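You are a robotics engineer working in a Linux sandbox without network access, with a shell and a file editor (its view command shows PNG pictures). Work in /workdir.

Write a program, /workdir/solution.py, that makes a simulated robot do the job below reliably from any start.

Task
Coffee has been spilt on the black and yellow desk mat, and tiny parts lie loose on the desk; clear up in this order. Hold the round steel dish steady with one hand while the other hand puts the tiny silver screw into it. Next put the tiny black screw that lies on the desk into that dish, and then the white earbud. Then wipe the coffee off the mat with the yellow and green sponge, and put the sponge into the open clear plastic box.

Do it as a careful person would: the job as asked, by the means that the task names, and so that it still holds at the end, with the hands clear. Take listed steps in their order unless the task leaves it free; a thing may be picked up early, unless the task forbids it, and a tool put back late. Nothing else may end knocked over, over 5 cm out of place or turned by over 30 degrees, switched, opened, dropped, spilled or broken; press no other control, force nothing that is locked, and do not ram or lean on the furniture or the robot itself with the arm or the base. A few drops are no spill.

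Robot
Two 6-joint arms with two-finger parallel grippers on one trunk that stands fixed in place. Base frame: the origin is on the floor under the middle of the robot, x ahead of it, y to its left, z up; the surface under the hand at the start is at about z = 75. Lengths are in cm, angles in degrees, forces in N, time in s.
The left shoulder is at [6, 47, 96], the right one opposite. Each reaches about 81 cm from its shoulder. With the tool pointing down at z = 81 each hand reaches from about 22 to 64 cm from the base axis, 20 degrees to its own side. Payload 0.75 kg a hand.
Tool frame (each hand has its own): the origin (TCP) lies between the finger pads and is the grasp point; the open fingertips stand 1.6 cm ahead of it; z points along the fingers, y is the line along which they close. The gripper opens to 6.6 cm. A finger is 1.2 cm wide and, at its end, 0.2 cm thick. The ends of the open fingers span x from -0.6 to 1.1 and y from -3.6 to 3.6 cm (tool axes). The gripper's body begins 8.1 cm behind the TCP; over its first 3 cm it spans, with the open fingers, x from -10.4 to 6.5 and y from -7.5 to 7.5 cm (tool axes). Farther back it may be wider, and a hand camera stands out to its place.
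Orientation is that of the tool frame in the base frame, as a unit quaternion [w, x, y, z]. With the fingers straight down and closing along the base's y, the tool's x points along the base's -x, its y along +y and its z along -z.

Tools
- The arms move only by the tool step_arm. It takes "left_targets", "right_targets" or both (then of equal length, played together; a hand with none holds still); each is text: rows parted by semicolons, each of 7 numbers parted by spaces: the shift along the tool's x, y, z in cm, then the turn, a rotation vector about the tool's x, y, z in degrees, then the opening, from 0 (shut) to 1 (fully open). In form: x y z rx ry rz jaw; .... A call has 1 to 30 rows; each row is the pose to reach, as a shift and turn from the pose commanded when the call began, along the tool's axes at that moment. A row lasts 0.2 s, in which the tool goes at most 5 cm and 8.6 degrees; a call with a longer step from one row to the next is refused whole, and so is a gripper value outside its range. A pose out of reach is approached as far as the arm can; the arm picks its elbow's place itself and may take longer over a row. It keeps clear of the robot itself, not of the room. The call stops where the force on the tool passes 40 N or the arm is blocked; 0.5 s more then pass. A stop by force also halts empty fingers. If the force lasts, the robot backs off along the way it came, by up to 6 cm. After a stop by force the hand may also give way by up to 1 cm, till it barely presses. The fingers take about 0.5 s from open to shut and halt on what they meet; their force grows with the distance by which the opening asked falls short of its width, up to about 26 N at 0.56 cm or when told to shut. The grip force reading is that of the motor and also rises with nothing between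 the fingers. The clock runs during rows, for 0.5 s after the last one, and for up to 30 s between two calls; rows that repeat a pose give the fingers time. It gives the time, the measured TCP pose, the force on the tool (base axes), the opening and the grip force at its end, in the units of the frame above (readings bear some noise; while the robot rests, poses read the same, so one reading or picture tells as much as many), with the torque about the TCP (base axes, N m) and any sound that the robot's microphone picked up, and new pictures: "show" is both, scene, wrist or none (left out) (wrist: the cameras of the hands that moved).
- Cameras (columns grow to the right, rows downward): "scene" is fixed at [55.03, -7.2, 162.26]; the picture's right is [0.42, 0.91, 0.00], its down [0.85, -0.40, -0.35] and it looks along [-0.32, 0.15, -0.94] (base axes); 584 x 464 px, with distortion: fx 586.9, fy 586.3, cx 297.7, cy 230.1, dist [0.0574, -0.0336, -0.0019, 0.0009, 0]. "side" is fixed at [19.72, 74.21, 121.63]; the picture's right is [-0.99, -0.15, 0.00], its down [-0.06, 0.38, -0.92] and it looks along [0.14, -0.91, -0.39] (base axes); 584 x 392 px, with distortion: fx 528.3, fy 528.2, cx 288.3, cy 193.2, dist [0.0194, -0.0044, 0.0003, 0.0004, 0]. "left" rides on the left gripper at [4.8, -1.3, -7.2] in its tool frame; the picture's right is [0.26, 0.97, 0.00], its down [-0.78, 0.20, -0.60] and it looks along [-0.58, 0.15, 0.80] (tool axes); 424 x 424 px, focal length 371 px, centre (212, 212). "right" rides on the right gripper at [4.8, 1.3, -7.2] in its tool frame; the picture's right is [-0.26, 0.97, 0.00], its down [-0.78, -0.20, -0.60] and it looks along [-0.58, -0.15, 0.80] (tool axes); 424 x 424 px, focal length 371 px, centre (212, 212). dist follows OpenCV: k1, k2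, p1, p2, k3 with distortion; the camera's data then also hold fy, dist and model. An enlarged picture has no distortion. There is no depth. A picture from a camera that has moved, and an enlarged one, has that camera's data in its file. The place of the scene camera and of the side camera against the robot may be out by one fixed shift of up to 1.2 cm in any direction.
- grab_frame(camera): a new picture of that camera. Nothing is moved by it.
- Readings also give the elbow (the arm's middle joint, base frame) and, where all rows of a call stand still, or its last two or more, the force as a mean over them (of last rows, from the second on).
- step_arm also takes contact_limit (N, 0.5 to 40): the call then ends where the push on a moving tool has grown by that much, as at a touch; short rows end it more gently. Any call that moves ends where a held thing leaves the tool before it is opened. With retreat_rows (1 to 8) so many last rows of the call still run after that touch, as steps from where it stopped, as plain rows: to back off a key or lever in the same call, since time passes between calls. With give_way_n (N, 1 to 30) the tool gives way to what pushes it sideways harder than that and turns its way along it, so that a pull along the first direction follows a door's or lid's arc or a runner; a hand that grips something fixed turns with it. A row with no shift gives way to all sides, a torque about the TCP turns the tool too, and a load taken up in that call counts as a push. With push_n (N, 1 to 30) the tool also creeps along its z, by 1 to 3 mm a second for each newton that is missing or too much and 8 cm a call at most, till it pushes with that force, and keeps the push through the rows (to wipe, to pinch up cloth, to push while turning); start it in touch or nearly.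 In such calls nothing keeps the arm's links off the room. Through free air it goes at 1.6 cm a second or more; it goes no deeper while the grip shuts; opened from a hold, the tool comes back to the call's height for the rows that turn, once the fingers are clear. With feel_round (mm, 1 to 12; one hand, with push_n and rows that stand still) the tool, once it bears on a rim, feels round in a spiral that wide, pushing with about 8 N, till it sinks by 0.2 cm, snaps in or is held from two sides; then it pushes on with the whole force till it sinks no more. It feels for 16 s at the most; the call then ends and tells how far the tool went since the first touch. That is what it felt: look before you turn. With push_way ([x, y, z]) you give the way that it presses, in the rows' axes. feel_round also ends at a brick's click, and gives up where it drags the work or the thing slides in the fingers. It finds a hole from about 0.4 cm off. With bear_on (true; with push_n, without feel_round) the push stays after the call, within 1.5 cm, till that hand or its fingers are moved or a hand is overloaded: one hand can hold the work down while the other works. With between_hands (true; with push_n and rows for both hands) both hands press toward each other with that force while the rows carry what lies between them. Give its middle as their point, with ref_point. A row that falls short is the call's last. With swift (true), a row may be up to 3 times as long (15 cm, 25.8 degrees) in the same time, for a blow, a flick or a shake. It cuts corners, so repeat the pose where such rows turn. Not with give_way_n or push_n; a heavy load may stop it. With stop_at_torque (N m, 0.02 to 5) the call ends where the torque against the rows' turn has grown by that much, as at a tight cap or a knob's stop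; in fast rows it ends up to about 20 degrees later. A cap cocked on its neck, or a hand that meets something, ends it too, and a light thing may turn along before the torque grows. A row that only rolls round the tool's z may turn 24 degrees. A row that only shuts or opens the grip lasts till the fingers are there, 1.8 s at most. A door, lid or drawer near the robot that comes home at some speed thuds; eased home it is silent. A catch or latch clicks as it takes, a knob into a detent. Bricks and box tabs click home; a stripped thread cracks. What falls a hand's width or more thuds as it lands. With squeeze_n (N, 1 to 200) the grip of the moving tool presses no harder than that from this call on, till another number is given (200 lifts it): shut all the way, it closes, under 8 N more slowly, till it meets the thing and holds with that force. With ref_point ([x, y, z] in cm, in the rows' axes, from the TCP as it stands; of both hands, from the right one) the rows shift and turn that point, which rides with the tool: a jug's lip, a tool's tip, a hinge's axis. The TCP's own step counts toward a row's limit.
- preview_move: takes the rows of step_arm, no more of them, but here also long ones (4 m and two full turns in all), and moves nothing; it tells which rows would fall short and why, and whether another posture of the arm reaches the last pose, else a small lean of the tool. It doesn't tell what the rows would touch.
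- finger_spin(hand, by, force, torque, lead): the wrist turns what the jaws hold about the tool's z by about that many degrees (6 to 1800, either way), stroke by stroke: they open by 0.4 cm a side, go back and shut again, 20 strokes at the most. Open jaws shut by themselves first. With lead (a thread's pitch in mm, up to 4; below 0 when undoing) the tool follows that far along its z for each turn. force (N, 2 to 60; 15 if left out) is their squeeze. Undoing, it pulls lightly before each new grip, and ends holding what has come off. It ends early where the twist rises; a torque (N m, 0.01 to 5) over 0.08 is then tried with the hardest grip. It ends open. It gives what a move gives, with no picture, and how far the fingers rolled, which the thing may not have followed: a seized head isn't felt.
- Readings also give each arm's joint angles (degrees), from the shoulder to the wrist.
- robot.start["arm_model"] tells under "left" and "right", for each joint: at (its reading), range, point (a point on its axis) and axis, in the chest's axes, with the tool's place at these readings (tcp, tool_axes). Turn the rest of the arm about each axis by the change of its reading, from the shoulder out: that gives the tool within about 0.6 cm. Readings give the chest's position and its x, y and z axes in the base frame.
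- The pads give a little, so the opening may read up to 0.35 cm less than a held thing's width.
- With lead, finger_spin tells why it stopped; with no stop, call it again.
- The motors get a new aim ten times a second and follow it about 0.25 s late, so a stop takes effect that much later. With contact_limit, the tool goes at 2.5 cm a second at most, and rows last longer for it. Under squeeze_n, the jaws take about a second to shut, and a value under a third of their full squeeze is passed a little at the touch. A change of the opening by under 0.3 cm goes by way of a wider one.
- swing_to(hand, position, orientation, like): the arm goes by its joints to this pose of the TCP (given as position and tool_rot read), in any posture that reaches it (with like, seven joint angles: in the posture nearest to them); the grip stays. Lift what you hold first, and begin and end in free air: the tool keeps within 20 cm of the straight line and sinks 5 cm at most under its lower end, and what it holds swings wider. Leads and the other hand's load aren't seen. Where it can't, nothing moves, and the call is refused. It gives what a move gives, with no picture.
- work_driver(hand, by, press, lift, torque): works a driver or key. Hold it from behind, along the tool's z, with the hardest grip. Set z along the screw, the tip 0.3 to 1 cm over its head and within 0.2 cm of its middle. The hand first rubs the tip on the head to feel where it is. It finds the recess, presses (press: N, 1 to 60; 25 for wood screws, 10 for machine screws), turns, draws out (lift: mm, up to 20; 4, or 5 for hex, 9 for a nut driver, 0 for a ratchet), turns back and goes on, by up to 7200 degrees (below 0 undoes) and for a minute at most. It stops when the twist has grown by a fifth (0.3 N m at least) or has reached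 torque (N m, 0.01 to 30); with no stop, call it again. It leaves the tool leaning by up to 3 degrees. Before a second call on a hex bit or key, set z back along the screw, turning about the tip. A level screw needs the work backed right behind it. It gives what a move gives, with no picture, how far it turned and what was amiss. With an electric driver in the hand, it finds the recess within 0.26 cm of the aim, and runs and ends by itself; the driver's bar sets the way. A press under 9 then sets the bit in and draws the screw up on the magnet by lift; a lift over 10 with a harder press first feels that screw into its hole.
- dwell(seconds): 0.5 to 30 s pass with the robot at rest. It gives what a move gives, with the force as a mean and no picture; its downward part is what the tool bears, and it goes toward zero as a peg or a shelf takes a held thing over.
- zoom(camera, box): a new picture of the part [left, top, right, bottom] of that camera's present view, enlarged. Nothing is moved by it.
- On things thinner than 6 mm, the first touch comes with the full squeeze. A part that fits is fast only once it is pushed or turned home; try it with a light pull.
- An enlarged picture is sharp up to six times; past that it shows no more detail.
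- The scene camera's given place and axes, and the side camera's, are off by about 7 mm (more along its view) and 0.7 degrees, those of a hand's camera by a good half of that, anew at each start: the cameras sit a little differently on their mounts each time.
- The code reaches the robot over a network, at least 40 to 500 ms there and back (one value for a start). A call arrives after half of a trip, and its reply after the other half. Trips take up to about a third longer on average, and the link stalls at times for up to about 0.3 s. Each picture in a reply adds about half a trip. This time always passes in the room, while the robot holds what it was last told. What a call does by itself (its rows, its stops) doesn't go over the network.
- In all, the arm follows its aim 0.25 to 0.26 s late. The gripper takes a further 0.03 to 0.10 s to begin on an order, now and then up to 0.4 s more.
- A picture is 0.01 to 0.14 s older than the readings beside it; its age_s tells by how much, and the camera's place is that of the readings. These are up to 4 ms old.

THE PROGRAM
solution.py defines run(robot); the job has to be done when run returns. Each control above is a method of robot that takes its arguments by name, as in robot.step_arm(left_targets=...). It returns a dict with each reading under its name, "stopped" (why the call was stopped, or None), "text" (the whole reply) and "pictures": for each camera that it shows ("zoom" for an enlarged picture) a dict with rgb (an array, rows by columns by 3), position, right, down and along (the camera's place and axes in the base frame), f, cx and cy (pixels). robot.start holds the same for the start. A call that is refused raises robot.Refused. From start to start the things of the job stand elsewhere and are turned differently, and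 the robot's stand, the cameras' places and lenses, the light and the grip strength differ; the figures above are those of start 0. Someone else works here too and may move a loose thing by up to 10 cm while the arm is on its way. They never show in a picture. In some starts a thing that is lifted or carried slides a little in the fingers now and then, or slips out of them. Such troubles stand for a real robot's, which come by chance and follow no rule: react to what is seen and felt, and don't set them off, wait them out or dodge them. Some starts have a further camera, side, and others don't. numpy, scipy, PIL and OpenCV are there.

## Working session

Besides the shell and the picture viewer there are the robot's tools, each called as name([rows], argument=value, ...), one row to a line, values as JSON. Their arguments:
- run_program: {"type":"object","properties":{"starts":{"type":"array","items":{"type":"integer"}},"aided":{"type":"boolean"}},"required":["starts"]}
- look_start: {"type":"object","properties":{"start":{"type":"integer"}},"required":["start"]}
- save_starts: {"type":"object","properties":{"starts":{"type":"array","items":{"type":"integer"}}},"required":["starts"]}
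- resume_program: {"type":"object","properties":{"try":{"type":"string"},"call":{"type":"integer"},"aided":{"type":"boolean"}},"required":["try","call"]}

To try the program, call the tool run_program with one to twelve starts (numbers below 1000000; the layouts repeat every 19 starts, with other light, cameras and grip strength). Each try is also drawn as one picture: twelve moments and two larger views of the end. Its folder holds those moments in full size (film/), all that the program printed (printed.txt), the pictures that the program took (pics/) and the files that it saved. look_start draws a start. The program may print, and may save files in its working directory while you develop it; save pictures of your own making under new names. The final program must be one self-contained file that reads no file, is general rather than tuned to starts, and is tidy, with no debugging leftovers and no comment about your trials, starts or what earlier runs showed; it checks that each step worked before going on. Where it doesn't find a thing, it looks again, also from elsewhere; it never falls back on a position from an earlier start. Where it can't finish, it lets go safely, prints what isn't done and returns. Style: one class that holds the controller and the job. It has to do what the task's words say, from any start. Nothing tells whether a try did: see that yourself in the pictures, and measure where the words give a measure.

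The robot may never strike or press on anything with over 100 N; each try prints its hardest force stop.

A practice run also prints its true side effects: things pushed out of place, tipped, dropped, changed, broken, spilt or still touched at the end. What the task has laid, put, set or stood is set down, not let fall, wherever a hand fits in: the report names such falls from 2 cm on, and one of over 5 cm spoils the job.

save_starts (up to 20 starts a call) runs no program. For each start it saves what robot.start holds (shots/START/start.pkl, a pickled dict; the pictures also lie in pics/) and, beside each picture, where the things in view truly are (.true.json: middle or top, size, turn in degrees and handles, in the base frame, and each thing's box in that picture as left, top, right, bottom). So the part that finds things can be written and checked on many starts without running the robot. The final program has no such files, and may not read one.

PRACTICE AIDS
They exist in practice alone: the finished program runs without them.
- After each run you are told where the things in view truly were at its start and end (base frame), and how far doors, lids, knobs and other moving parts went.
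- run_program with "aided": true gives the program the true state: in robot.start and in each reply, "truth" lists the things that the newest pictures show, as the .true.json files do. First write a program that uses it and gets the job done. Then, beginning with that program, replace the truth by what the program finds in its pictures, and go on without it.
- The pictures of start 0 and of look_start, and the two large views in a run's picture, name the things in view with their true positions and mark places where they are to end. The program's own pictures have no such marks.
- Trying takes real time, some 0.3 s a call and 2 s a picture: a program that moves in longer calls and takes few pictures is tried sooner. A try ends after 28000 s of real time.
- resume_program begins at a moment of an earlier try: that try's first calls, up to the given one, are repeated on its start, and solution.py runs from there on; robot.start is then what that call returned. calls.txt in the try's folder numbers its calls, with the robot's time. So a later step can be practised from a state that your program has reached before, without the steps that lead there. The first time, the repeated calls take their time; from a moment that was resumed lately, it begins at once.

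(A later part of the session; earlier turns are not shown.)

run_program(starts=[19,20,21,22,23,24,25,26,27,28], aided=true)

```text
start 19: the program ran to its end; ended at 194 s after 98 calls; force stops 0; side effects: sponge was laid on the spill, not wiped over it; picture: runs/007_start19/film.png
truly, at the start (base frame, cm): steel parts dish middle [35.8, -5.2, 77.1], turned -88.0 degrees; case screw middle [32.3, 5.0, 75.3], turned -10.0 degrees; parts dish top [35.8, -5.2, 76.4], turned -88.0 degrees; case screw middle [45.9, 0.1, 75.3], turned -25.0 degrees; earbud middle [48.0, -6.5, 76.1], turned -28.0 degrees; sponge middle [37.9, 14.1, 76.6]; screw tub top [50.0, 11.0, 75.4], turned -90.0 degrees; parts box middle [50.0, 11.0, 78.0], turned -90.0 degrees; soldering iron middle [62.2, -7.8, 78.8], turned -90.0 degrees; iron stand middle [62.2, -8.3, 77.3], turned -90.0 degrees; circuit board middle [60.6, -23.2, 76.0], turned -86.0 degrees; soldering station switch middle [68.7, 4.6, 82.0], turned to -0.0 degrees (shut 0.0, open 44.0); video adapter cover middle [34.3, 42.9, 77.6], turned -37.0 degrees; circuit board middle [60.6, -32.2, 76.0], turned -114.0 degrees
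truly, at the end (base frame, cm): steel parts dish middle [35.8, -5.2, 77.1], turned -88.0 degrees; case screw middle [32.3, 5.0, 75.3], turned -10.0 degrees; parts dish top [35.8, -5.2, 76.4], turned -88.0 degrees; case screw middle [45.9, 0.1, 75.3], turned -25.0 degrees; earbud middle [48.0, -6.5, 76.1], turned -28.0 degrees; sponge middle [37.9, 14.1, 76.6]; screw tub top [50.0, 11.0, 75.4], turned -90.0 degrees; video adapter cover middle [34.3, 42.9, 77.6], turned -37.0 degrees; opened home computer middle [45.3, 51.0, 78.9], turned -37.0 degrees; desk mat middle [49.9, 65.0, 75.1], turned -90.0 degrees; memory chip middle [57.9, -48.9, 75.3], turned -102.0 degrees; memory chip middle [58.4, -43.8, 75.3], turned -66.0 degrees; solder wick middle [59.4, -38.6, 75.4], turned -115.0 degrees; memory chip middle [62.2, -46.2, 75.3], turned -128.0 degrees
truly, parts that move: soldering station switch turns from 0 (shut) to 44 (open) degrees: -0 at the start, -0 to -0 on the way, -0 at the end; right key slides from 0 (shut) to 4 (open) mm: -0 at the start, -0 to -0 on the way, -0 at the end; down key slides from 0 (shut) to 4 (open) mm: -0 at the start, -0 to -0 on the way, -0 at the end; temperature dial turns from 0 (shut) to 270 (open) degrees: 0 at the start, 0 to 0 on the way, 0 at the end; left key slides from 0 (shut) to 4 (open) mm: -0 at the start, -0 to -0 on the way, -0 at the end; fan rotor turns from 0 (shut) to 360 (open) degrees: 0 at the start, 0 to 0 on the way, 0 at the end

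start 20: the program ran to its end; ended at 198 s after 99 calls; force stops 0; side effects: sponge was laid on the spill, not wiped over it; picture: runs/007_start20/film.png
truly, at the start (base frame, cm): steel parts dish middle [45.0, -12.1, 77.1], turned -92.0 degrees; case screw middle [41.7, -1.5, 75.3], turned 115.0 degrees; parts dish top [45.0, -12.1, 76.4], turned -92.0 degrees; case screw middle [44.4, 8.4, 75.3], turned -78.0 degrees; earbud middle [38.0, -25.0, 76.1], turned -45.0 degrees; sponge middle [43.8, 15.7, 76.6]; screw tub top [55.0, 11.0, 75.4], turned -90.0 degrees; parts box middle [55.0, 11.0, 78.0], turned -90.0 degrees; video adapter cover middle [39.3, 42.9, 77.6], turned -37.0 degrees; soldering iron middle [67.2, -7.8, 78.8], turned -90.0 degrees; circuit board middle [65.6, -23.2, 76.0], turned -86.0 degrees
truly, at the end (base frame, cm): steel parts dish middle [45.0, -12.1, 77.1], turned -92.0 degrees; case screw middle [41.7, -1.5, 75.3], turned 115.0 degrees; parts dish top [45.0, -12.1, 76.4], turned -92.0 degrees; case screw middle [44.4, 8.4, 75.3], turned -78.0 degrees; earbud middle [38.0, -25.0, 76.1], turned -45.0 degrees; sponge middle [43.8, 15.7, 76.6]; screw tub top [55.0, 11.0, 75.4], turned -90.0 degrees; video adapter cover middle [39.3, 42.9, 77.6], turned -37.0 degrees; opened home computer middle [50.3, 51.0, 78.9], turned -37.0 degrees; desk mat middle [54.9, 65.0, 75.1], turned -90.0 degrees; memory chip middle [62.9, -48.9, 75.3], turned -102.0 degrees; memory chip middle [63.4, -43.8, 75.3], turned -66.0 degrees
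truly, parts that move: soldering station switch turns from 0 (shut) to 44 (open) degrees: -0 at the start, -0 to -0 on the way, -0 at the end; temperature dial turns from 0 (shut) to 270 (open) degrees: 0 at the start, 0 to 0 on the way, 0 at the end; right key slides from 0 (shut) to 4 (open) mm: -0 at the start, -0 to -0 on the way, -0 at the end; down key slides from 0 (shut) to 4 (open) mm: -0 at the start, -0 to -0 on the way, -0 at the end; left key slides from 0 (shut) to 4 (open) mm: -0 at the start, -0 to -0 on the way, -0 at the end

start 21: the program ran to its end; ended at 199 s after 98 calls; force stops 0; side effects: sponge was laid on the spill, not wiped over it; picture: runs/007_start21/film.png
truly, at the start (base frame, cm): steel parts dish middle [41.0, -4.0, 77.1], turned -90.0 degrees; case screw middle [31.7, 4.6, 75.3], turned -114.0 degrees; parts dish top [41.0, -4.0, 76.4], turned -90.0 degrees; case screw middle [38.4, 5.6, 75.3], turned -122.0 degrees; earbud middle [37.6, -14.8, 76.1], turned 36.0 degrees; sponge middle [39.2, 13.9, 76.6]; screw tub top [50.0, 11.0, 75.4], turned -90.0 degrees; parts box middle [50.0, 11.0, 78.0], turned -90.0 degrees; video adapter cover middle [34.3, 42.9, 77.6], turned -37.0 degrees; soldering iron middle [62.2, -7.8, 78.8], turned -90.0 degrees; circuit board middle [60.6, -23.2, 76.0], turned -86.0 degrees; iron stand middle [62.2, -8.3, 77.3], turned -90.0 degrees; opened home computer middle [45.3, 51.0, 78.9], turned -37.0 degrees; circuit board middle [60.6, -32.2, 76.0], turned -114.0 degrees; soldering station switch middle [68.7, 4.6, 82.0], turned to -0.0 degrees (shut 0.0, open 44.0)
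truly, at the end (base frame, cm): steel parts dish middle [41.0, -4.0, 77.1], turned -90.0 degrees; case screw middle [31.7, 4.6, 75.3], turned -114.0 degrees; parts dish top [41.0, -4.0, 76.4], turned -90.0 degrees; case screw middle [38.4, 5.6, 75.3], turned -122.0 degrees; earbud middle [37.6, -14.8, 76.1], turned 36.0 degrees; sponge middle [39.2, 13.9, 76.6]; screw tub top [50.0, 11.0, 75.4], turned -90.0 degrees; video adapter cover middle [34.3, 42.9, 77.6], turned -37.0 degrees; opened home computer middle [45.3, 51.0, 78.9], turned -37.0 degrees; desk mat middle [49.9, 65.0, 75.1], turned -90.0 degrees; memory chip middle [57.9, -48.9, 75.3], turned -102.0 degrees; memory chip middle [58.4, -43.8, 75.3], turned -66.0 degrees; solder wick middle [59.4, -38.6, 75.4], turned -115.0 degrees; memory chip middle [62.2, -46.2, 75.3], turned -128.0 degrees
truly, parts that move: soldering station switch turns from 0 (shut) to 44 (open) degrees: -0 at the start, -0 to -0 on the way, -0 at the end; right key slides from 0 (shut) to 4 (open) mm: -0 at the start, -0 to -0 on the way, -0 at the end; down key slides from 0 (shut) to 4 (open) mm: -0 at the start, -0 to -0 on the way, -0 at the end; temperature dial turns from 0 (shut) to 270 (open) degrees: 0 at the start, 0 to 0 on the way, 0 at the end; left key slides from 0 (shut) to 4 (open) mm: -0 at the start, -0 to -0 on the way, -0 at the end; second ctrl key slides from 0 (shut) to 4 (open) mm: -0 at the start, -0 to -0 on the way, -0 at the end

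start 22: the program ran to its end; ended at 215 s after 98 calls; force stops 0; side effects: sponge was laid on the spill, not wiped over it; picture: runs/007_start22/film.png
truly, at the start (base frame, cm): steel parts dish middle [41.0, 1.0, 77.1], turned -90.0 degrees; case screw middle [35.0, 10.5, 75.3], turned 150.0 degrees; parts dish top [41.0, 1.0, 76.4], turned -90.0 degrees; case screw middle [41.8, 12.3, 75.3], turned -38.0 degrees; earbud middle [37.8, -12.5, 76.1], turned 61.0 degrees; sponge middle [36.6, 18.9, 76.6]; screw tub top [50.0, 16.0, 75.4], turned -90.0 degrees; video adapter cover middle [34.3, 47.9, 77.6], turned -37.0 degrees; parts box middle [50.0, 16.0, 78.0], turned -90.0 degrees; opened home computer middle [45.3, 56.0, 78.9], turned -37.0 degrees; soldering iron middle [62.2, -2.8, 78.8], turned -90.0 degrees; iron stand middle [62.2, -3.3, 77.3], turned -90.0 degrees; circuit board middle [60.6, -18.2, 76.0], turned -86.0 degrees
truly, at the end (base frame, cm): steel parts dish middle [41.0, 1.0, 77.1], turned -90.0 degrees; case screw middle [35.0, 10.5, 75.3], turned 150.0 degrees; parts dish top [41.0, 1.0, 76.4], turned -90.0 degrees; case screw middle [41.8, 12.3, 75.3], turned -38.0 degrees; earbud middle [37.8, -12.5, 76.1], turned 61.0 degrees; sponge middle [36.6, 18.9, 76.6]; screw tub top [50.0, 16.0, 75.4], turned -90.0 degrees; video adapter cover middle [34.3, 47.9, 77.6], turned -37.0 degrees; opened home computer middle [45.3, 56.0, 78.9], turned -37.0 degrees; memory chip middle [57.9, -43.9, 75.3], turned -102.0 degrees; memory chip middle [58.4, -38.8, 75.3], turned -66.0 degrees; desk mat middle [49.9, 70.0, 75.1], turned -90.0 degrees; memory chip middle [62.2, -41.2, 75.3], turned -128.0 degrees; solder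 wick middle [59.4, -33.6, 75.4], turned -115.0 degrees
truly, parts that move: soldering station switch turns from 0 (shut) to 44 (open) degrees: -0 at the start, -0 to -0 on the way, -0 at the end; temperature dial turns from 0 (shut) to 270 (open) degrees: 0 at the start, 0 to 0 on the way, 0 at the end; right key slides from 0 (shut) to 4 (open) mm: -0 at the start, -0 to -0 on the way, -0 at the end

start 23: the program ran to its end; ended at 220 s after 98 calls; force stops 0; side effects: sponge was laid on the spill, not wiped over it; picture: runs/007_start23/film.png
truly, at the start (base frame, cm): steel parts dish middle [41.0, -4.0, 77.1], turned -90.0 degrees; case screw middle [31.3, -4.7, 75.3], turned -169.0 degrees; parts dish top [41.0, -4.0, 76.4], turned -90.0 degrees; case screw middle [32.7, 6.2, 75.3], turned -137.0 degrees; earbud middle [53.4, -20.6, 76.1], turned -121.0 degrees; sponge middle [38.1, 13.4, 76.6]; screw tub top [50.0, 11.0, 75.4], turned -90.0 degrees; parts box middle [50.0, 11.0, 78.0], turned -90.0 degrees; soldering iron middle [62.2, -7.8, 78.8], turned -90.0 degrees; circuit board middle [60.6, -23.2, 76.0], turned -86.0 degrees; video adapter cover middle [34.3, 42.9, 77.6], turned -37.0 degrees; iron stand middle [62.2, -8.2, 77.3], turned -90.0 degrees; circuit board middle [60.6, -32.2, 76.0], turned -114.0 degrees; opened home computer middle [45.3, 51.0, 78.9], turned -37.0 degrees; soldering station switch middle [68.7, 4.6, 82.0], turned to -0.0 degrees (shut 0.0, open 44.0); circuit board middle [68.4, -24.6, 76.0], turned -59.0 degrees
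truly, at the end (base frame, cm): steel parts dish middle [41.0, -4.0, 77.1], turned -90.0 degrees; case screw middle [31.3, -4.7, 75.3], turned -169.0 degrees; parts dish top [41.0, -4.0, 76.4], turned -90.0 degrees; case screw middle [32.7, 6.2, 75.3], turned -137.0 degrees; earbud middle [53.4, -20.6, 76.1], turned -121.0 degrees; sponge middle [38.1, 13.4, 76.6]; screw tub top [50.0, 11.0, 75.4], turned -90.0 degrees; video adapter cover middle [34.3, 42.9, 77.6], turned -37.0 degrees; opened home computer middle [45.3, 51.0, 78.9], turned -37.0 degrees; desk mat middle [49.9, 65.0, 75.1], turned -90.0 degrees; memory chip middle [57.9, -48.9, 75.3], turned -102.0 degrees; memory chip middle [58.4, -43.8, 75.3], turned -66.0 degrees; solder wick middle [59.5, -38.5, 75.4], turned -115.0 degrees; memory chip middle [62.2, -46.2, 75.3], turned -128.0 degrees
truly, parts that move: soldering station switch turns from 0 (shut) to 44 (open) degrees: -0 at the start, -0 to -0 on the way, -0 at the end; right key slides from 0 (shut) to 4 (open) mm: -0 at the start, -0 to -0 on the way, -0 at the end; temperature dial turns from 0 (shut) to 270 (open) degrees: 0 at the start, 0 to 0 on the way, 0 at the end; down key slides from 0 (shut) to 4 (open) mm: -0 at the start, -0 to -0 on the way, -0 at the end; left key slides from 0 (shut) to 4 (open) mm: -0 at the start, -0 to -0 on the way, -0 at the end; fume fan switch turns from 0 (shut) to 44 (open) degrees: -0 at the start, -0 to -0 on the way, -0 at the end; fan rotor turns from 0 (shut) to 360 (open) degrees: 0 at the start, 0 to 0 on the way, 0 at the end

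start 24: the program ran to its end; ended at 216 s after 100 calls; force stops 0; side effects: sponge was laid on the spill, not wiped over it; picture: runs/007_start24/film.png
truly, at the start (base frame, cm): steel parts dish middle [45.6, -8.4, 77.1], turned -106.0 degrees; case screw middle [36.7, 10.9, 75.3], turned -149.0 degrees; parts dish top [45.6, -8.4, 76.4], turned -106.0 degrees; case screw middle [43.2, 11.6, 75.3], turned 24.0 degrees; earbud middle [32.1, -13.3, 76.1], turned 22.0 degrees; sponge middle [38.9, 19.6, 76.6]; screw tub top [50.0, 16.0, 75.4], turned -90.0 degrees; parts box middle [50.0, 16.0, 78.0], turned -90.0 degrees; soldering iron middle [62.2, -2.8, 78.8], turned -90.0 degrees; circuit board middle [60.6, -18.2, 76.0], turned -86.0 degrees; iron stand middle [62.2, -3.2, 77.3], turned -90.0 degrees; video adapter cover middle [34.3, 47.9, 77.6], turned -37.0 degrees; circuit board middle [60.6, -27.2, 76.0], turned -114.0 degrees; opened home computer middle [45.3, 56.0, 78.9], turned -37.0 degrees; soldering station switch middle [68.7, 9.6, 82.0], turned to -0.0 degrees (shut 0.0, open 44.0); circuit board middle [68.4, -19.6, 76.0], turned -59.0 degrees
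truly, at the end (base frame, cm): steel parts dish middle [45.6, -8.4, 77.1], turned -106.0 degrees; case screw middle [36.7, 10.9, 75.3], turned -149.0 degrees; parts dish top [45.6, -8.4, 76.4], turned -106.0 degrees; case screw middle [43.2, 11.6, 75.3], turned 24.0 degrees; earbud middle [32.1, -13.3, 76.1], turned 22.0 degrees; sponge middle [38.9, 19.6, 76.6]; screw tub top [50.0, 16.0, 75.4], turned -90.0 degrees; video adapter cover middle [34.3, 47.9, 77.6], turned -37.0 degrees; opened home computer middle [45.3, 56.0, 78.9], turned -37.0 degrees; memory chip middle [57.9, -43.9, 75.3], turned -102.0 degrees; memory chip middle [58.4, -38.8, 75.3], turned -66.0 degrees; desk mat middle [49.9, 70.0, 75.1], turned -90.0 degrees; memory chip middle [62.2, -41.2, 75.3], turned -128.0 degrees; solder wick middle [59.5, -33.5, 75.4], turned -115.0 degrees; copy socket lever middle [66.7, -55.4, 80.4], turned to 0.0 degrees (shut 0.0, open 80.0)
truly, parts that move: soldering station switch turns from 0 (shut) to 44 (open) degrees: -0 at the start, -0 to -0 on the way, -0 at the end; temperature dial turns from 0 (shut) to 270 (open) degrees: 0 at the start, 0 to 0 on the way, 0 at the end; right key slides from 0 (shut) to 4 (open) mm: -0 at the start, -0 to -0 on the way, -0 at the end; fume fan switch turns from 0 (shut) to 44 (open) degrees: -0 at the start, -0 to -0 on the way, -0 at the end; copy socket lever turns from 0 (shut) to 80 (open) degrees: 0 at the start, 0 to 0 on the way, 0 at the end

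start 25: the program ran to its end; ended at 216 s after 100 calls; force stops 0; side effects: sponge was laid on the spill, not wiped over it; picture: runs/007_start25/film.png
truly, at the start (base frame, cm): steel parts dish middle [39.4, -7.8, 77.1], turned 160.0 degrees; case screw middle [38.7, 6.8, 75.3], turned 47.0 degrees; parts dish top [39.4, -7.8, 76.4], turned 160.0 degrees; case screw middle [32.3, 7.8, 75.3], turned -134.0 degrees; earbud middle [38.2, -20.1, 76.1], turned -75.0 degrees; sponge middle [37.3, 14.7, 76.6]; screw tub top [50.0, 11.0, 75.4], turned -90.0 degrees; parts box middle [50.0, 11.0, 78.0], turned -90.0 degrees; opened home computer middle [45.3, 51.0, 78.9], turned -37.0 degrees; soldering iron middle [62.2, -7.8, 78.8], turned -90.0 degrees; soldering station switch middle [68.7, 4.6, 82.0], turned to -0.0 degrees (shut 0.0, open 44.0); temperature dial middle [68.8, 6.6, 78.1], turned to 0.0 degrees (shut 0.0, open 270.0); iron stand middle [62.2, -8.3, 77.3], turned -90.0 degrees; iron cord middle [69.7, 15.1, 75.5]; circuit board middle [60.6, -23.2, 76.0], turned -86.0 degrees; circuit board middle [60.6, -32.2, 76.0], turned -114.0 degrees
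truly, at the end (base frame, cm): steel parts dish middle [39.4, -7.8, 77.1], turned 160.0 degrees; case screw middle [38.7, 6.8, 75.3], turned 47.0 degrees; parts dish top [39.4, -7.8, 76.4], turned 160.0 degrees; case screw middle [32.3, 7.8, 75.3], turned -134.0 degrees; earbud middle [38.2, -20.1, 76.1], turned -75.0 degrees; sponge middle [37.3, 14.7, 76.6]; screw tub top [50.0, 11.0, 75.4], turned -90.0 degrees; video adapter cover middle [34.3, 42.9, 77.6], turned -37.0 degrees; opened home computer middle [45.3, 51.0, 78.9], turned -37.0 degrees; desk mat middle [49.9, 65.0, 75.1], turned -90.0 degrees; memory chip middle [57.9, -48.9, 75.3], turned -102.0 degrees; memory chip middle [58.4, -43.8, 75.3], turned -66.0 degrees; solder wick middle [59.4, -38.6, 75.4], turned -115.0 degrees; memory chip middle [62.2, -46.2, 75.3], turned -128.0 degrees
truly, parts that move: soldering station switch turns from 0 (shut) to 44 (open) degrees: -0 at the start, -0 to -0 on the way, -0 at the end; temperature dial turns from 0 (shut) to 270 (open) degrees: 0 at the start, 0 to 0 on the way, 0 at the end; right key slides from 0 (shut) to 4 (open) mm: -0 at the start, -0 to -0 on the way, -0 at the end; down key slides from 0 (shut) to 4 (open) mm: -0 at the start, -0 to -0 on the way, -0 at the end; left key slides from 0 (shut) to 4 (open) mm: -0 at the start, -0 to -0 on the way, -0 at the end; fume fan switch turns from 0 (shut) to 44 (open) degrees: -0 at the start, -0 to -0 on the way, -0 at the end

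start 26: the program ran to its end; ended at 201 s after 96 calls; force stops 0; side effects: sponge was laid on the spill, not wiped over it; picture: runs/007_start26/film.png
truly, at the start (base frame, cm): steel parts dish middle [43.9, -9.6, 77.1], turned -146.0 degrees; case screw middle [38.4, 7.6, 75.3], turned -45.0 degrees; parts dish top [43.9, -9.6, 76.4], turned -146.0 degrees; case screw middle [34.7, 5.3, 75.3], turned 81.0 degrees; earbud middle [34.9, -25.6, 76.1], turned -151.0 degrees; sponge middle [35.1, 14.2, 76.6]; screw tub top [50.0, 11.0, 75.4], turned -90.0 degrees; parts box middle [50.0, 11.0, 78.0], turned -90.0 degrees; video adapter cover middle [34.3, 42.9, 77.6], turned -37.0 degrees; soldering iron middle [62.2, -7.8, 78.8], turned -90.0 degrees
truly, at the end (base frame, cm): steel parts dish middle [43.9, -9.6, 77.1], turned -146.0 degrees; case screw middle [38.4, 7.6, 75.3], turned -45.0 degrees; parts dish top [43.9, -9.6, 76.4], turned -146.0 degrees; case screw middle [34.7, 5.3, 75.3], turned 81.0 degrees; earbud middle [34.9, -25.6, 76.1], turned -151.0 degrees; sponge middle [35.1, 14.2, 76.6]; screw tub top [50.0, 11.0, 75.4], turned -90.0 degrees; video adapter cover middle [34.3, 42.9, 77.6], turned -37.0 degrees; opened home computer middle [45.3, 51.0, 78.9], turned -37.0 degrees; desk mat middle [49.9, 65.0, 75.1], turned -90.0 degrees; memory chip middle [57.9, -48.9, 75.3], turned -102.0 degrees; memory chip middle [58.4, -43.8, 75.3], turned -66.0 degrees; solder wick middle [59.4, -38.6, 75.4], turned -115.0 degrees; memory chip middle [62.2, -46.2, 75.3], turned -128.0 degrees; circuit board middle [60.6, -32.2, 76.0], turned -114.0 degrees
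truly, parts that move: soldering station switch turns from 0 (shut) to 44 (open) degrees: -0 at the start, -0 to -0 on the way, -0 at the end; right key slides from 0 (shut) to 4 (open) mm: -0 at the start, -0 to -0 on the way, -0 at the end; temperature dial turns from 0 (shut) to 270 (open) degrees: 0 at the start, 0 to 0 on the way, 0 at the end; down key slides from 0 (shut) to 4 (open) mm: -0 at the start, -0 to -0 on the way, -0 at the end; left key slides from 0 (shut) to 4 (open) mm: -0 at the start, -0 to -0 on the way, -0 at the end

start 27: the program ran to its end; ended at 217 s after 98 calls; force stops 0; side effects: sponge was laid on the spill, not wiped over it; picture: runs/007_start27/film.png
truly, at the start (base frame, cm): steel parts dish middle [41.0, -4.0, 77.1], turned -90.0 degrees; case screw middle [31.4, 3.6, 75.3], turned -51.0 degrees; parts dish top [41.0, -4.0, 76.4], turned -90.0 degrees; case screw middle [43.3, 5.8, 75.3], turned -31.0 degrees; earbud middle [39.6, -19.0, 76.1], turned 117.0 degrees; sponge middle [35.0, 13.1, 76.6]; screw tub top [50.0, 11.0, 75.4], turned -90.0 degrees; parts box middle [50.0, 11.0, 78.0], turned -90.0 degrees; soldering iron middle [62.2, -7.8, 78.8], turned -90.0 degrees; iron stand middle [62.2, -8.2, 77.3], turned -90.0 degrees; circuit board middle [60.6, -23.2, 76.0], turned -86.0 degrees; circuit board middle [60.6, -32.2, 76.0], turned -114.0 degrees; soldering station switch middle [68.7, 4.6, 82.0], turned to -0.0 degrees (shut 0.0, open 44.0); circuit board middle [68.4, -24.6, 76.0], turned -59.0 degrees; video adapter cover middle [34.3, 42.9, 77.6], turned -37.0 degrees
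truly, at the end (base frame, cm): steel parts dish middle [41.0, -4.0, 77.1], turned -90.0 degrees; case screw middle [31.4, 3.6, 75.3], turned -51.0 degrees; parts dish top [41.0, -4.0, 76.4], turned -90.0 degrees; case screw middle [43.3, 5.8, 75.3], turned -31.0 degrees; earbud middle [39.6, -19.0, 76.1], turned 117.0 degrees; sponge middle [35.0, 13.1, 76.6]; screw tub top [50.0, 11.0, 75.4], turned -90.0 degrees; video adapter cover middle [34.3, 42.9, 77.6], turned -37.0 degrees; opened home computer middle [45.3, 51.0, 78.9], turned -37.0 degrees; desk mat middle [49.9, 65.0, 75.1], turned -90.0 degrees; memory chip middle [57.9, -48.9, 75.3], turned -102.0 degrees; memory chip middle [58.4, -43.8, 75.3], turned -66.0 degrees; solder wick middle [59.5, -38.5, 75.4], turned -115.0 degrees; memory chip middle [62.2, -46.2, 75.3], turned -128.0 degrees
truly, parts that move: soldering station switch turns from 0 (shut) to 44 (open) degrees: -0 at the start, -0 to -0 on the way, -0 at the end; right key slides from 0 (shut) to 4 (open) mm: -0 at the start, -0 to -0 on the way, -0 at the end; down key slides from 0 (shut) to 4 (open) mm: -0 at the start, -0 to -0 on the way, -0 at the end; temperature dial turns from 0 (shut) to 270 (open) degrees: 0 at the start, 0 to 0 on the way, 0 at the end; left key slides from 0 (shut) to 4 (open) mm: -0 at the start, -0 to -0 on the way, -0 at the end

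start 28: the program ran to its end; ended at 216 s after 99 calls; force stops 0; side effects: sponge was laid on the spill, not wiped over it; picture: runs/007_start28/film.png
truly, at the start (base frame, cm): steel parts dish middle [41.0, -4.0, 77.1], turned -90.0 degrees; case screw middle [38.5, 6.8, 75.3], turned 74.0 degrees; parts dish top [41.0, -4.0, 76.4], turned -90.0 degrees; case screw middle [42.1, 5.8, 75.3], turned -83.0 degrees; earbud middle [51.5, -14.3, 76.1], turned 85.0 degrees; sponge middle [34.0, 15.2, 76.6]; screw tub top [49.5, 12.2, 75.4], turned 0.0 degrees; parts box middle [49.5, 12.2, 78.0], turned 0.0 degrees; video adapter cover middle [34.3, 42.9, 77.6], turned -37.0 degrees; opened home computer middle [45.3, 51.0, 78.9], turned -37.0 degrees; soldering iron middle [62.2, -7.8, 78.8], turned -90.0 degrees
truly, at the end (base frame, cm): steel parts dish middle [41.0, -4.0, 77.1], turned -90.0 degrees; case screw middle [38.5, 6.8, 75.3], turned 74.0 degrees; parts dish top [41.0, -4.0, 76.4], turned -90.0 degrees; case screw middle [42.1, 5.8, 75.3], turned -83.0 degrees; earbud middle [51.5, -14.3, 76.1], turned 85.0 degrees; sponge middle [34.0, 15.2, 76.6]; screw tub top [49.5, 12.2, 75.4], turned 0.0 degrees; video adapter cover middle [34.3, 42.9, 77.6], turned -37.0 degrees; opened home computer middle [45.3, 51.0, 78.9], turned -37.0 degrees; desk mat middle [49.9, 65.0, 75.1], turned -90.0 degrees; memory chip middle [57.9, -48.9, 75.3], turned -102.0 degrees; memory chip middle [58.4, -43.8, 75.3], turned -66.0 degrees; solder wick middle [59.4, -38.6, 75.4], turned -115.0 degrees; memory chip middle [62.2, -46.2, 75.3], turned -128.0 degrees; circuit board middle [60.6, -32.2, 76.0], turned -114.0 degrees
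truly, parts that move: soldering station switch turns from 0 (shut) to 44 (open) degrees: -0 at the start, -0 to -0 on the way, -0 at the end; right key slides from 0 (shut) to 4 (open) mm: -0 at the start, -0 to -0 on the way, -0 at the end; temperature dial turns from 0 (shut) to 270 (open) degrees: 0 at the start, 0 to 0 on the way, 0 at the end; down key slides from 0 (shut) to 4 (open) mm: -0 at the start, -0 to -0 on the way, -0 at the end; left key slides from 0 (shut) to 4 (open) mm: -0 at the start, -0 to -0 on the way, -0 at the end; fume fan switch turns from 0 (shut) to 44 (open) degrees: -0 at the start, -0 to -0 on the way, -0 at the end
```

```bash
cd /workdir; head -13 runs/007_start20/out.txt; grep -L True runs/007*/out.txt
```

```text
[59] True
[61] err 4 [-0.04 -0.17 -0.59  0.28 -0.14 -0.17] [0.16 1.   0.4  0.12 0.22 0.14]
[62] err 1.3 [ 0.01  0.1  -0.94  0.31 -0.57 -0.09] [0.16 0.79 0.34 0.12 0.22 0.14]
[63] err 0 [-0.32  0.24 -1.2   0.68 -0.96 -0.02] [0.14 0.79 0.34 0.12 0.22 0.14]
[67] err 4 [ 0.15  0.04  1.24 -1.03  1.08  0.38] [0.14 0.79 0.2  0.16 0.18 0.1 ]
[68] err 1.3 [ 0.05  0.12 -0.34 -0.01  0.01  0.03] [0.14 0.79 0.2  0.16 0.11 0.1 ]
[69] err 0 [-0.11  0.18 -0.25  0.36 -0.29  0.11] [0.14 0.79 0.2  0.16 0.12 0.1 ]
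[73] err 4 [-0.02 -0.02  0.25 -0.46  0.64 -0.06] [0.14 1.25 0.2  0.16 0.11 0.07]
[74] err 1.3 [-0.2   0.13 -0.29  0.25  0.01  0.06] [0.14 1.25 0.2  0.16 0.11 0.07]
[75] err 0 [-0.23  0.22 -0.39  0.7  -0.7  -0.13] [0.14 1.25 0.2  0.16 0.21 0.07]
[79] err 4 [ 0.05 -0.08 -0.61 -0.03 -0.27 -0.23] [0.12 1.23 0.2  0.16 0.22 0.07]
[80] err 1.3 [-0.26  0.15 -1.04  0.87 -0.61 -0.15] [0.12 1.23 0.27 0.16 0.22 0.07]
[81] err 0 [ 0.01 -0.01 -0.86  0.28 -0.14 -0.09] [0.12 1.23 0.27 0.16 0.13 0.07]
```

```bash
cd /workdir; ls; ls src dev runs; cat src/a_head.py src/b_geometry.py
```

```text
dev
pics
runs
shots
solution.py
src
start0
view
dev:
base.py
build.py
geo.py
kin.py
mont.py
reg.py
reg0.pkl
reg12.pkl
reg5.pkl
reg7.pkl
replay.py
sol.py
summ.py
t1.py
t2.py
t3.py
t4.py
t5.py
t6.py
t7.py
t8.py
t9.py
tail_log.py
tail_survey.py

runs:
002_start0
003_start0
003_start12
003_start5
003_start7
004_start3
005_start3
006_start1
007_start19
007_start20
007_start21
007_start22
007_start23
007_start24
007_start25
007_start26
007_start27
007_start28

src:
a_head.py
b_geometry.py
c_views.py
d_find.py
m_job.py
"""Clear the desk: two screws and an earbud into the dish, wipe up the coffee, box the sponge.

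The motor readings are off by several degrees, so the program first calibrates both arms and
the cameras against each other on the grain of the desk. All later poses are true ones.

A pose is [x, y, z, lean x, lean y, yaw]: the point between the ends of the fingers (cm), how
far the wrist leans toward the base's x and y, and the turn from the start's heading (degrees).
"""
from itertools import product
from types import SimpleNamespace

import cv2
import numpy as np
from scipy import ndimage
from scipy.optimize import least_squares
from scipy.spatial import cKDTree
from scipy.spatial.transform import Rotation

DESK = 75.0
MAT = DESK + 0.3
WORK_AREA = (27.0, 66.0, -46.0, 44.0)       # x from, x to, y from, y to

DOWN = np.diag([-1.0, 1.0, -1.0])
TIP = np.array([0.32, 0.0, 1.6])            # between the ends of the fingers, tool frame
OPEN = 6.6
WRIST_BEHIND_TIP = 21.6
REACH = 58.3                                # shoulder to wrist, with the elbow still bent
JOINTS = [0, 1, 3, 4, 5, 6]
JOINT_LAG = np.radians([0.16, 1.0, 0.4, 0.12, 0.22, 0.14])
JOINT_SAG = np.radians([0.0, -0.4, -0.1, 0.0, -0.5, 0.0])
GRAIN_STEP = 0.1


# ---------------------------------------------------------------- geometry and kinematics

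def turn(vector):
    return cv2.Rodrigues(np.asarray(vector, float))[0]


def turn_vector(matrix):
    return Rotation.from_matrix(matrix).as_rotvec()


def squared_up(matrix):
    u, _, v = np.linalg.svd(np.asarray(matrix, float))
    return u @ v


def heading(degrees):
    return np.stack([np.cos(np.radians(degrees)), np.sin(np.radians(degrees))], -1)


def bearing(vector):
    return np.degrees(np.arctan2(vector[1], vector[0]))


def length(vectors):
    return np.linalg.norm(vectors, axis=-1)


def at_level(xy, z):
    xy = np.asarray(xy, float)
    return np.concatenate([xy, np.broadcast_to(z, xy.shape[:-1])[..., None]], -1)


def axes_of(pose):
    """Tool axes (as columns) of one pose or of an array of poses."""
    angles = np.radians(np.asarray(pose, float)[..., 3:])
    lean = np.stack([-angles[..., 1], angles[..., 0], 0 * angles[..., 0]], -1)
    return (Rotation.from_rotvec(lean) * Rotation.from_rotvec(angles * [0, 0, 1])).as_matrix() @ DOWN


def pose_from(tip, axes, yaw_near):
    up = -axes[:, 2]
    lean = up[:2] / np.sinc(np.arccos(np.clip(up[2], -1, 1)) / np.pi)
    yaw = bearing((turn([lean[1], -lean[0], 0]) @ axes @ DOWN)[:, 0])
    return np.r_[tip, np.degrees(lean), (yaw - yaw_near + 180) % 360 - 180 + yaw_near]


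def shifted(pose, x=0.0, y=0.0, z=0.0):
    return pose + np.array([x, y, z, 0, 0, 0])


def at_height(pose, z):
    return shifted(pose, z=z - pose[2])


def backed_to(pose, z):
    """The pose moved along its fingers till the tip is at height z."""
    along = axes_of(pose)[:, 2]
    return shifted(pose, *(along * (z - pose[2]) / along[2]))


def forward(arm, angles):
    """TCP, tool axes and Jacobian at these joint angles."""
    rotation, shift = np.eye(3), np.zeros(3)
    axes, points = [], []
    for axis, point, change in zip(arm.axis, arm.point, angles - arm.at):
        axes.append(rotation @ axis)
        points.append(rotation @ point + shift)
        rotation = rotation @ turn(axis * change)
        shift = points[-1] - rotation @ point
    tcp = rotation @ arm.tcp + shift
    return tcp, rotation @ arm.tool_axes, np.hstack([np.cross(axes, tcp - points), axes]).T


def inverse(arm, tcp, axes, angles):
    """Joint angles near the given ones that put the TCP there."""
    weight = np.array([1, 1, 1, 20, 20, 20])
    for _ in range(20):
        place, rotation, jacobian = forward(arm, angles)
        error = np.r_[tcp - place, turn_vector(axes @ rotation.T)] * weight
        if length(error) < 1e-3:
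            break
        jacobian = jacobian * weight[:, None]
        step = np.linalg.solve(jacobian.T @ jacobian + 0.3 * np.eye(6), jacobian.T @ error)
        angles = angles + step * min(1.0, 0.3 / np.abs(step).max())
    return angles


def stretch(arm, pose):
    """Distance from the shoulder to the wrist."""
    return length(pose[..., :3] - WRIST_BEHIND_TIP * axes_of(pose)[..., 2] - arm.shoulder)


def within_reach(arm, pose):
    """The pose, leaning toward the shoulder as far as the reach calls for."""
    pose = np.array(pose, float)
    home = arm.shoulder[:2] - pose[:2]
    while stretch(arm, pose) > REACH and length(pose[3:5]) < 60:
        pose[3:5] += 0.25 * home / length(home)
    return pose


def finger_section(side, opening, back):
    """Corners (tool frame) of a finger's cross-section at this distance from its end."""
    outer = min(0.28 + 0.477 * back, 2.7)
    rear = 0.8 + 0.19 * back + 0.6 * (back > 6)
    front = -0.16 - 0.373 * min(back, 7.5)
    return np.array([[x, side * (opening / 2 + y), TIP[2] - back]
                     for x in (rear, front) for y in (0.108 * back, outer)])
```

```bash
cd /workdir; cat src/c_views.py src/d_find.py
```

```text
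# ---------------------------------------------------------------- pictures

def make_view(picture):
    return SimpleNamespace(
        rgb=np.asarray(picture["rgb"]), place=np.array(picture["position"], float),
        axes=squared_up(np.transpose([picture["right"], picture["down"], picture["along"]])),
        focal=np.array([picture["f"], picture.get("fy") or picture["f"]], float),
        centre=np.array([picture["cx"], picture["cy"]]) - 0.5, dist=picture.get("dist"),
        clear=np.ones(np.shape(picture["rgb"])[:2], np.uint8))


def changed(record, **fields):
    return SimpleNamespace(**{**vars(record), **fields})


def project(view, points):
    local = (np.asarray(points, float) - view.place) @ view.axes
    flat = local[..., :2] / np.maximum(local[..., 2:], 0.05)
    if view.dist is not None:
        k1, k2, p1, p2, k3 = view.dist
        x, y = np.moveaxis(np.clip(flat, -0.9, 0.9), -1, 0)
        r = x * x + y * y
        gain = 1 + k1 * r + k2 * r ** 2 + k3 * r ** 3
        flat = np.stack([x * gain + 2 * p1 * x * y + p2 * (r + 2 * x * x),
                         y * gain + p1 * (r + 2 * y * y) + 2 * p2 * x * y], -1)
    return flat * view.focal + view.centre


def sample(image, pixels):
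    return ndimage.map_coordinates(image, [pixels[..., 1], pixels[..., 0]], order=1, mode="nearest")


def in_sight(view, points):
    pixels = project(view, points)
    return ndimage.map_coordinates(view.clear, [pixels[..., 1], pixels[..., 0]], order=0) > 0


def blur(image, sigma):
    return cv2.GaussianBlur(image.astype(np.float32), (0, 0), sigma)


def blur_within(image, mask, sigma):
    mask = mask.astype(np.float32)
    if image.ndim == 3:
        mask = np.dstack([mask] * 3)
    return blur(image * mask, sigma) / (blur(mask, sigma) + 1e-6)


def disc(radius):
    return cv2.getStructuringElement(cv2.MORPH_ELLIPSE, (2 * int(round(radius)) + 1,) * 2)


def grid_over(area, step):
    return np.stack(np.meshgrid(np.arange(area[0], area[1], step), np.arange(area[2], area[3], step),
                                indexing="ij"), -1)


def pixel_size(view, points):
    """Width of the bit of level surface that one pixel covers at these points."""
    depth = np.maximum((points - view.place) @ view.axes[:, 2], 1.0)
    return depth / view.focal[0] * np.sqrt(depth / np.maximum(view.place[2] - points[..., 2], 1.0))


def plan_view(view, grid, z, coarsest=0.25):
    """The picture as seen from above on the level z, and where it shows that level."""
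    points = at_level(grid, z)
    pixels = project(view, points).astype(np.float32)
    size = pixel_size(view, points)
    seen = (cv2.remap(view.clear, pixels, None, cv2.INTER_NEAREST) > 0) & (size < coarsest)
    image = view.rgb.astype(np.float32)
    if seen.any():
        sigma = 0.45 * (grid[1, 0, 0] - grid[0, 0, 0]) / np.median(size[seen])
        if sigma > 0.5:
            image = blur(image, sigma)
    return cv2.remap(image, pixels, None, cv2.INTER_LINEAR, borderMode=cv2.BORDER_REPLICATE), seen


# ---------------------------------------------------------------- calibration

def grain(view, grid):
    """Fine texture of the desk top, free of brightness and contrast."""
    image, seen = plan_view(view, grid, DESK, 0.2)
    shade = np.log(image.mean(2) + 15)
    fine = blur_within(shade, seen, 0.8) - blur_within(shade, seen, 2.5)
    return fine / np.sqrt(blur_within(fine * fine, seen, 3) + 2e-5) * seen, seen


def match_grain(view, grid, reference, radius, half=15):
    """Pairs of places: where the view puts a patch of grain, and where the reference has it."""
    texture, seen = grain(view, grid)
    cover = cv2.blur(seen.astype(np.float32), (2 * half + 1,) * 2)
    span = int(radius / GRAIN_STEP)
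    padded = np.pad(reference, span)
    pairs = []
    for i, j in product(*(range(half, n - half, half) for n in texture.shape)):
        if cover[i, j] < 0.85 or reference[i, j] == 0:
            continue
        fit = cv2.matchTemplate(padded[i - half:i + half + 1 + 2 * span, j - half:j + half + 1 + 2 * span],
                                texture[i - half:i + half + 1, j - half:j + half + 1], cv2.TM_CCORR_NORMED)
        _, best, _, (b, a) = cv2.minMaxLoc(fit)
        if best > 0.35 and 0 < a < 2 * span and 0 < b < 2 * span:
            before, after = fit[[a - 1, a], [b, b - 1]], fit[[a + 1, a], [b, b + 1]]
            peak = np.array([a, b]) - span + 0.5 * (before - after) / (before - 2 * best + after - 1e-9)
            pairs.append([grid[i, j], grid[i, j] + peak * GRAIN_STEP])
    return np.reshape(pairs, (-1, 2, 2))


def register(view, grid, reference):
    """Lay a hand view on the reference. Gives its matching rays (camera axes) and their places."""
    spread = np.array([0.7, 0.7, 0.7, 0.05, 0.05, 0.05])
    random = np.random.default_rng(0)
    for radius, tolerance in ((5.0, 0.4), (2.0, 0.25), (0.8, 0.2)):
        pairs = match_grain(view, grid, reference, radius)
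        if len(pairs) < 20:
            return None
        rays = at_level(pairs[:, 0], DESK) - view.place
        motion = np.stack([np.broadcast_to(unit, rays.shape) for unit in np.eye(3)]
                          + [np.cross(unit, rays) for unit in np.eye(3)], -1)
        motion = (motion[:, :2] - (rays[:, :2] / rays[:, 2:])[..., None] * motion[:, 2:]) * spread
        moved = pairs[:, 1] - pairs[:, 0]
        damping = np.eye(6) * (tolerance / 2) ** 2
        draws = random.integers(len(pairs), size=(800, 3))
        system = motion[draws].reshape(-1, 6, 6)
        guesses = np.linalg.solve(system.swapaxes(1, 2) @ system + damping,
                                  system.swapaxes(1, 2) @ moved[draws].reshape(-1, 6, 1))[..., 0]
        misses = length(np.einsum("mij,nj->nmi", motion, guesses) - moved)
        guess = guesses[np.argmax(np.exp(-(misses / tolerance) ** 2).sum(1) - 0.1 * (guesses ** 2).sum(1))]
        for _ in range(6):
            miss = length(motion @ guess - moved)
            weight = np.exp(-0.5 * (miss / tolerance) ** 2)[:, None]
            system = (motion * weight[..., None]).reshape(-1, 6)
            guess = np.linalg.solve(system.T @ system + damping, system.T @ (moved * weight).ravel())
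        good = miss < tolerance
        found = rays[good] @ view.axes, pairs[good, 1]
        guess = guess * spread
        view = changed(view, place=view.place + guess[:3], axes=turn(guess[3:]) @ view.axes)
    return found if good.sum() >= max(30, 0.5 * len(good)) else None


def fingertip_edges():
    """Points along the edges that outline the open fingertips in a hand camera."""
    edges = []
    for side in (-1, 1):
        end, back = finger_section(side, OPEN, 0.0), finger_section(side, OPEN, 2.0)
        for start, stop in ((back[1], end[1]), (end[0], end[2]), (end[2], back[2])):
            edges.append(np.linspace(start, stop, 12)[1:-1][::side])
    return np.array(edges)


def fit_fingertips(views, place, axes):
    """Place of a hand camera in the tool frame, from where the open fingertips show."""
    shade = np.log(np.sort([view.rgb.mean(2) for view in views], 0)[-2:].mean(0) + 10)
    camera = changed(views[0], place=place, axes=axes)
    edges = fingertip_edges()
    pixels = project(camera, edges)
    along = pixels[:, -1] - pixels[:, 0]
    outward = (along[:, ::-1] * [-1, 1] / length(along)[:, None])[:, None]
    shift = np.zeros(3)
    for span, gap in ((1.5, 6.0), (0.3, 2.5), (0.08, 1.5)):
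        shifts = shift + np.array(list(product(np.linspace(-span, span, 21), repeat=3)))
        pixels = project(camera, edges - shifts[:, None, None])
        soft = blur(shade, gap / 1.5)
        contrast = sample(soft, pixels + gap * outward) - sample(soft, pixels - gap * outward)
        shift = shifts[np.argmax(contrast.mean((1, 2)))]
    return place + shift


def wood_in(image, seen):
    logs = np.log(image + 4)
    red, blue = logs[..., 0] - logs[..., 1], logs[..., 1] - logs[..., 2]
    return seen & (image[..., 1] > 90) & (red > 0.02) & (red < 0.45) & (blue > 0.12) & (blue < 0.5)
```

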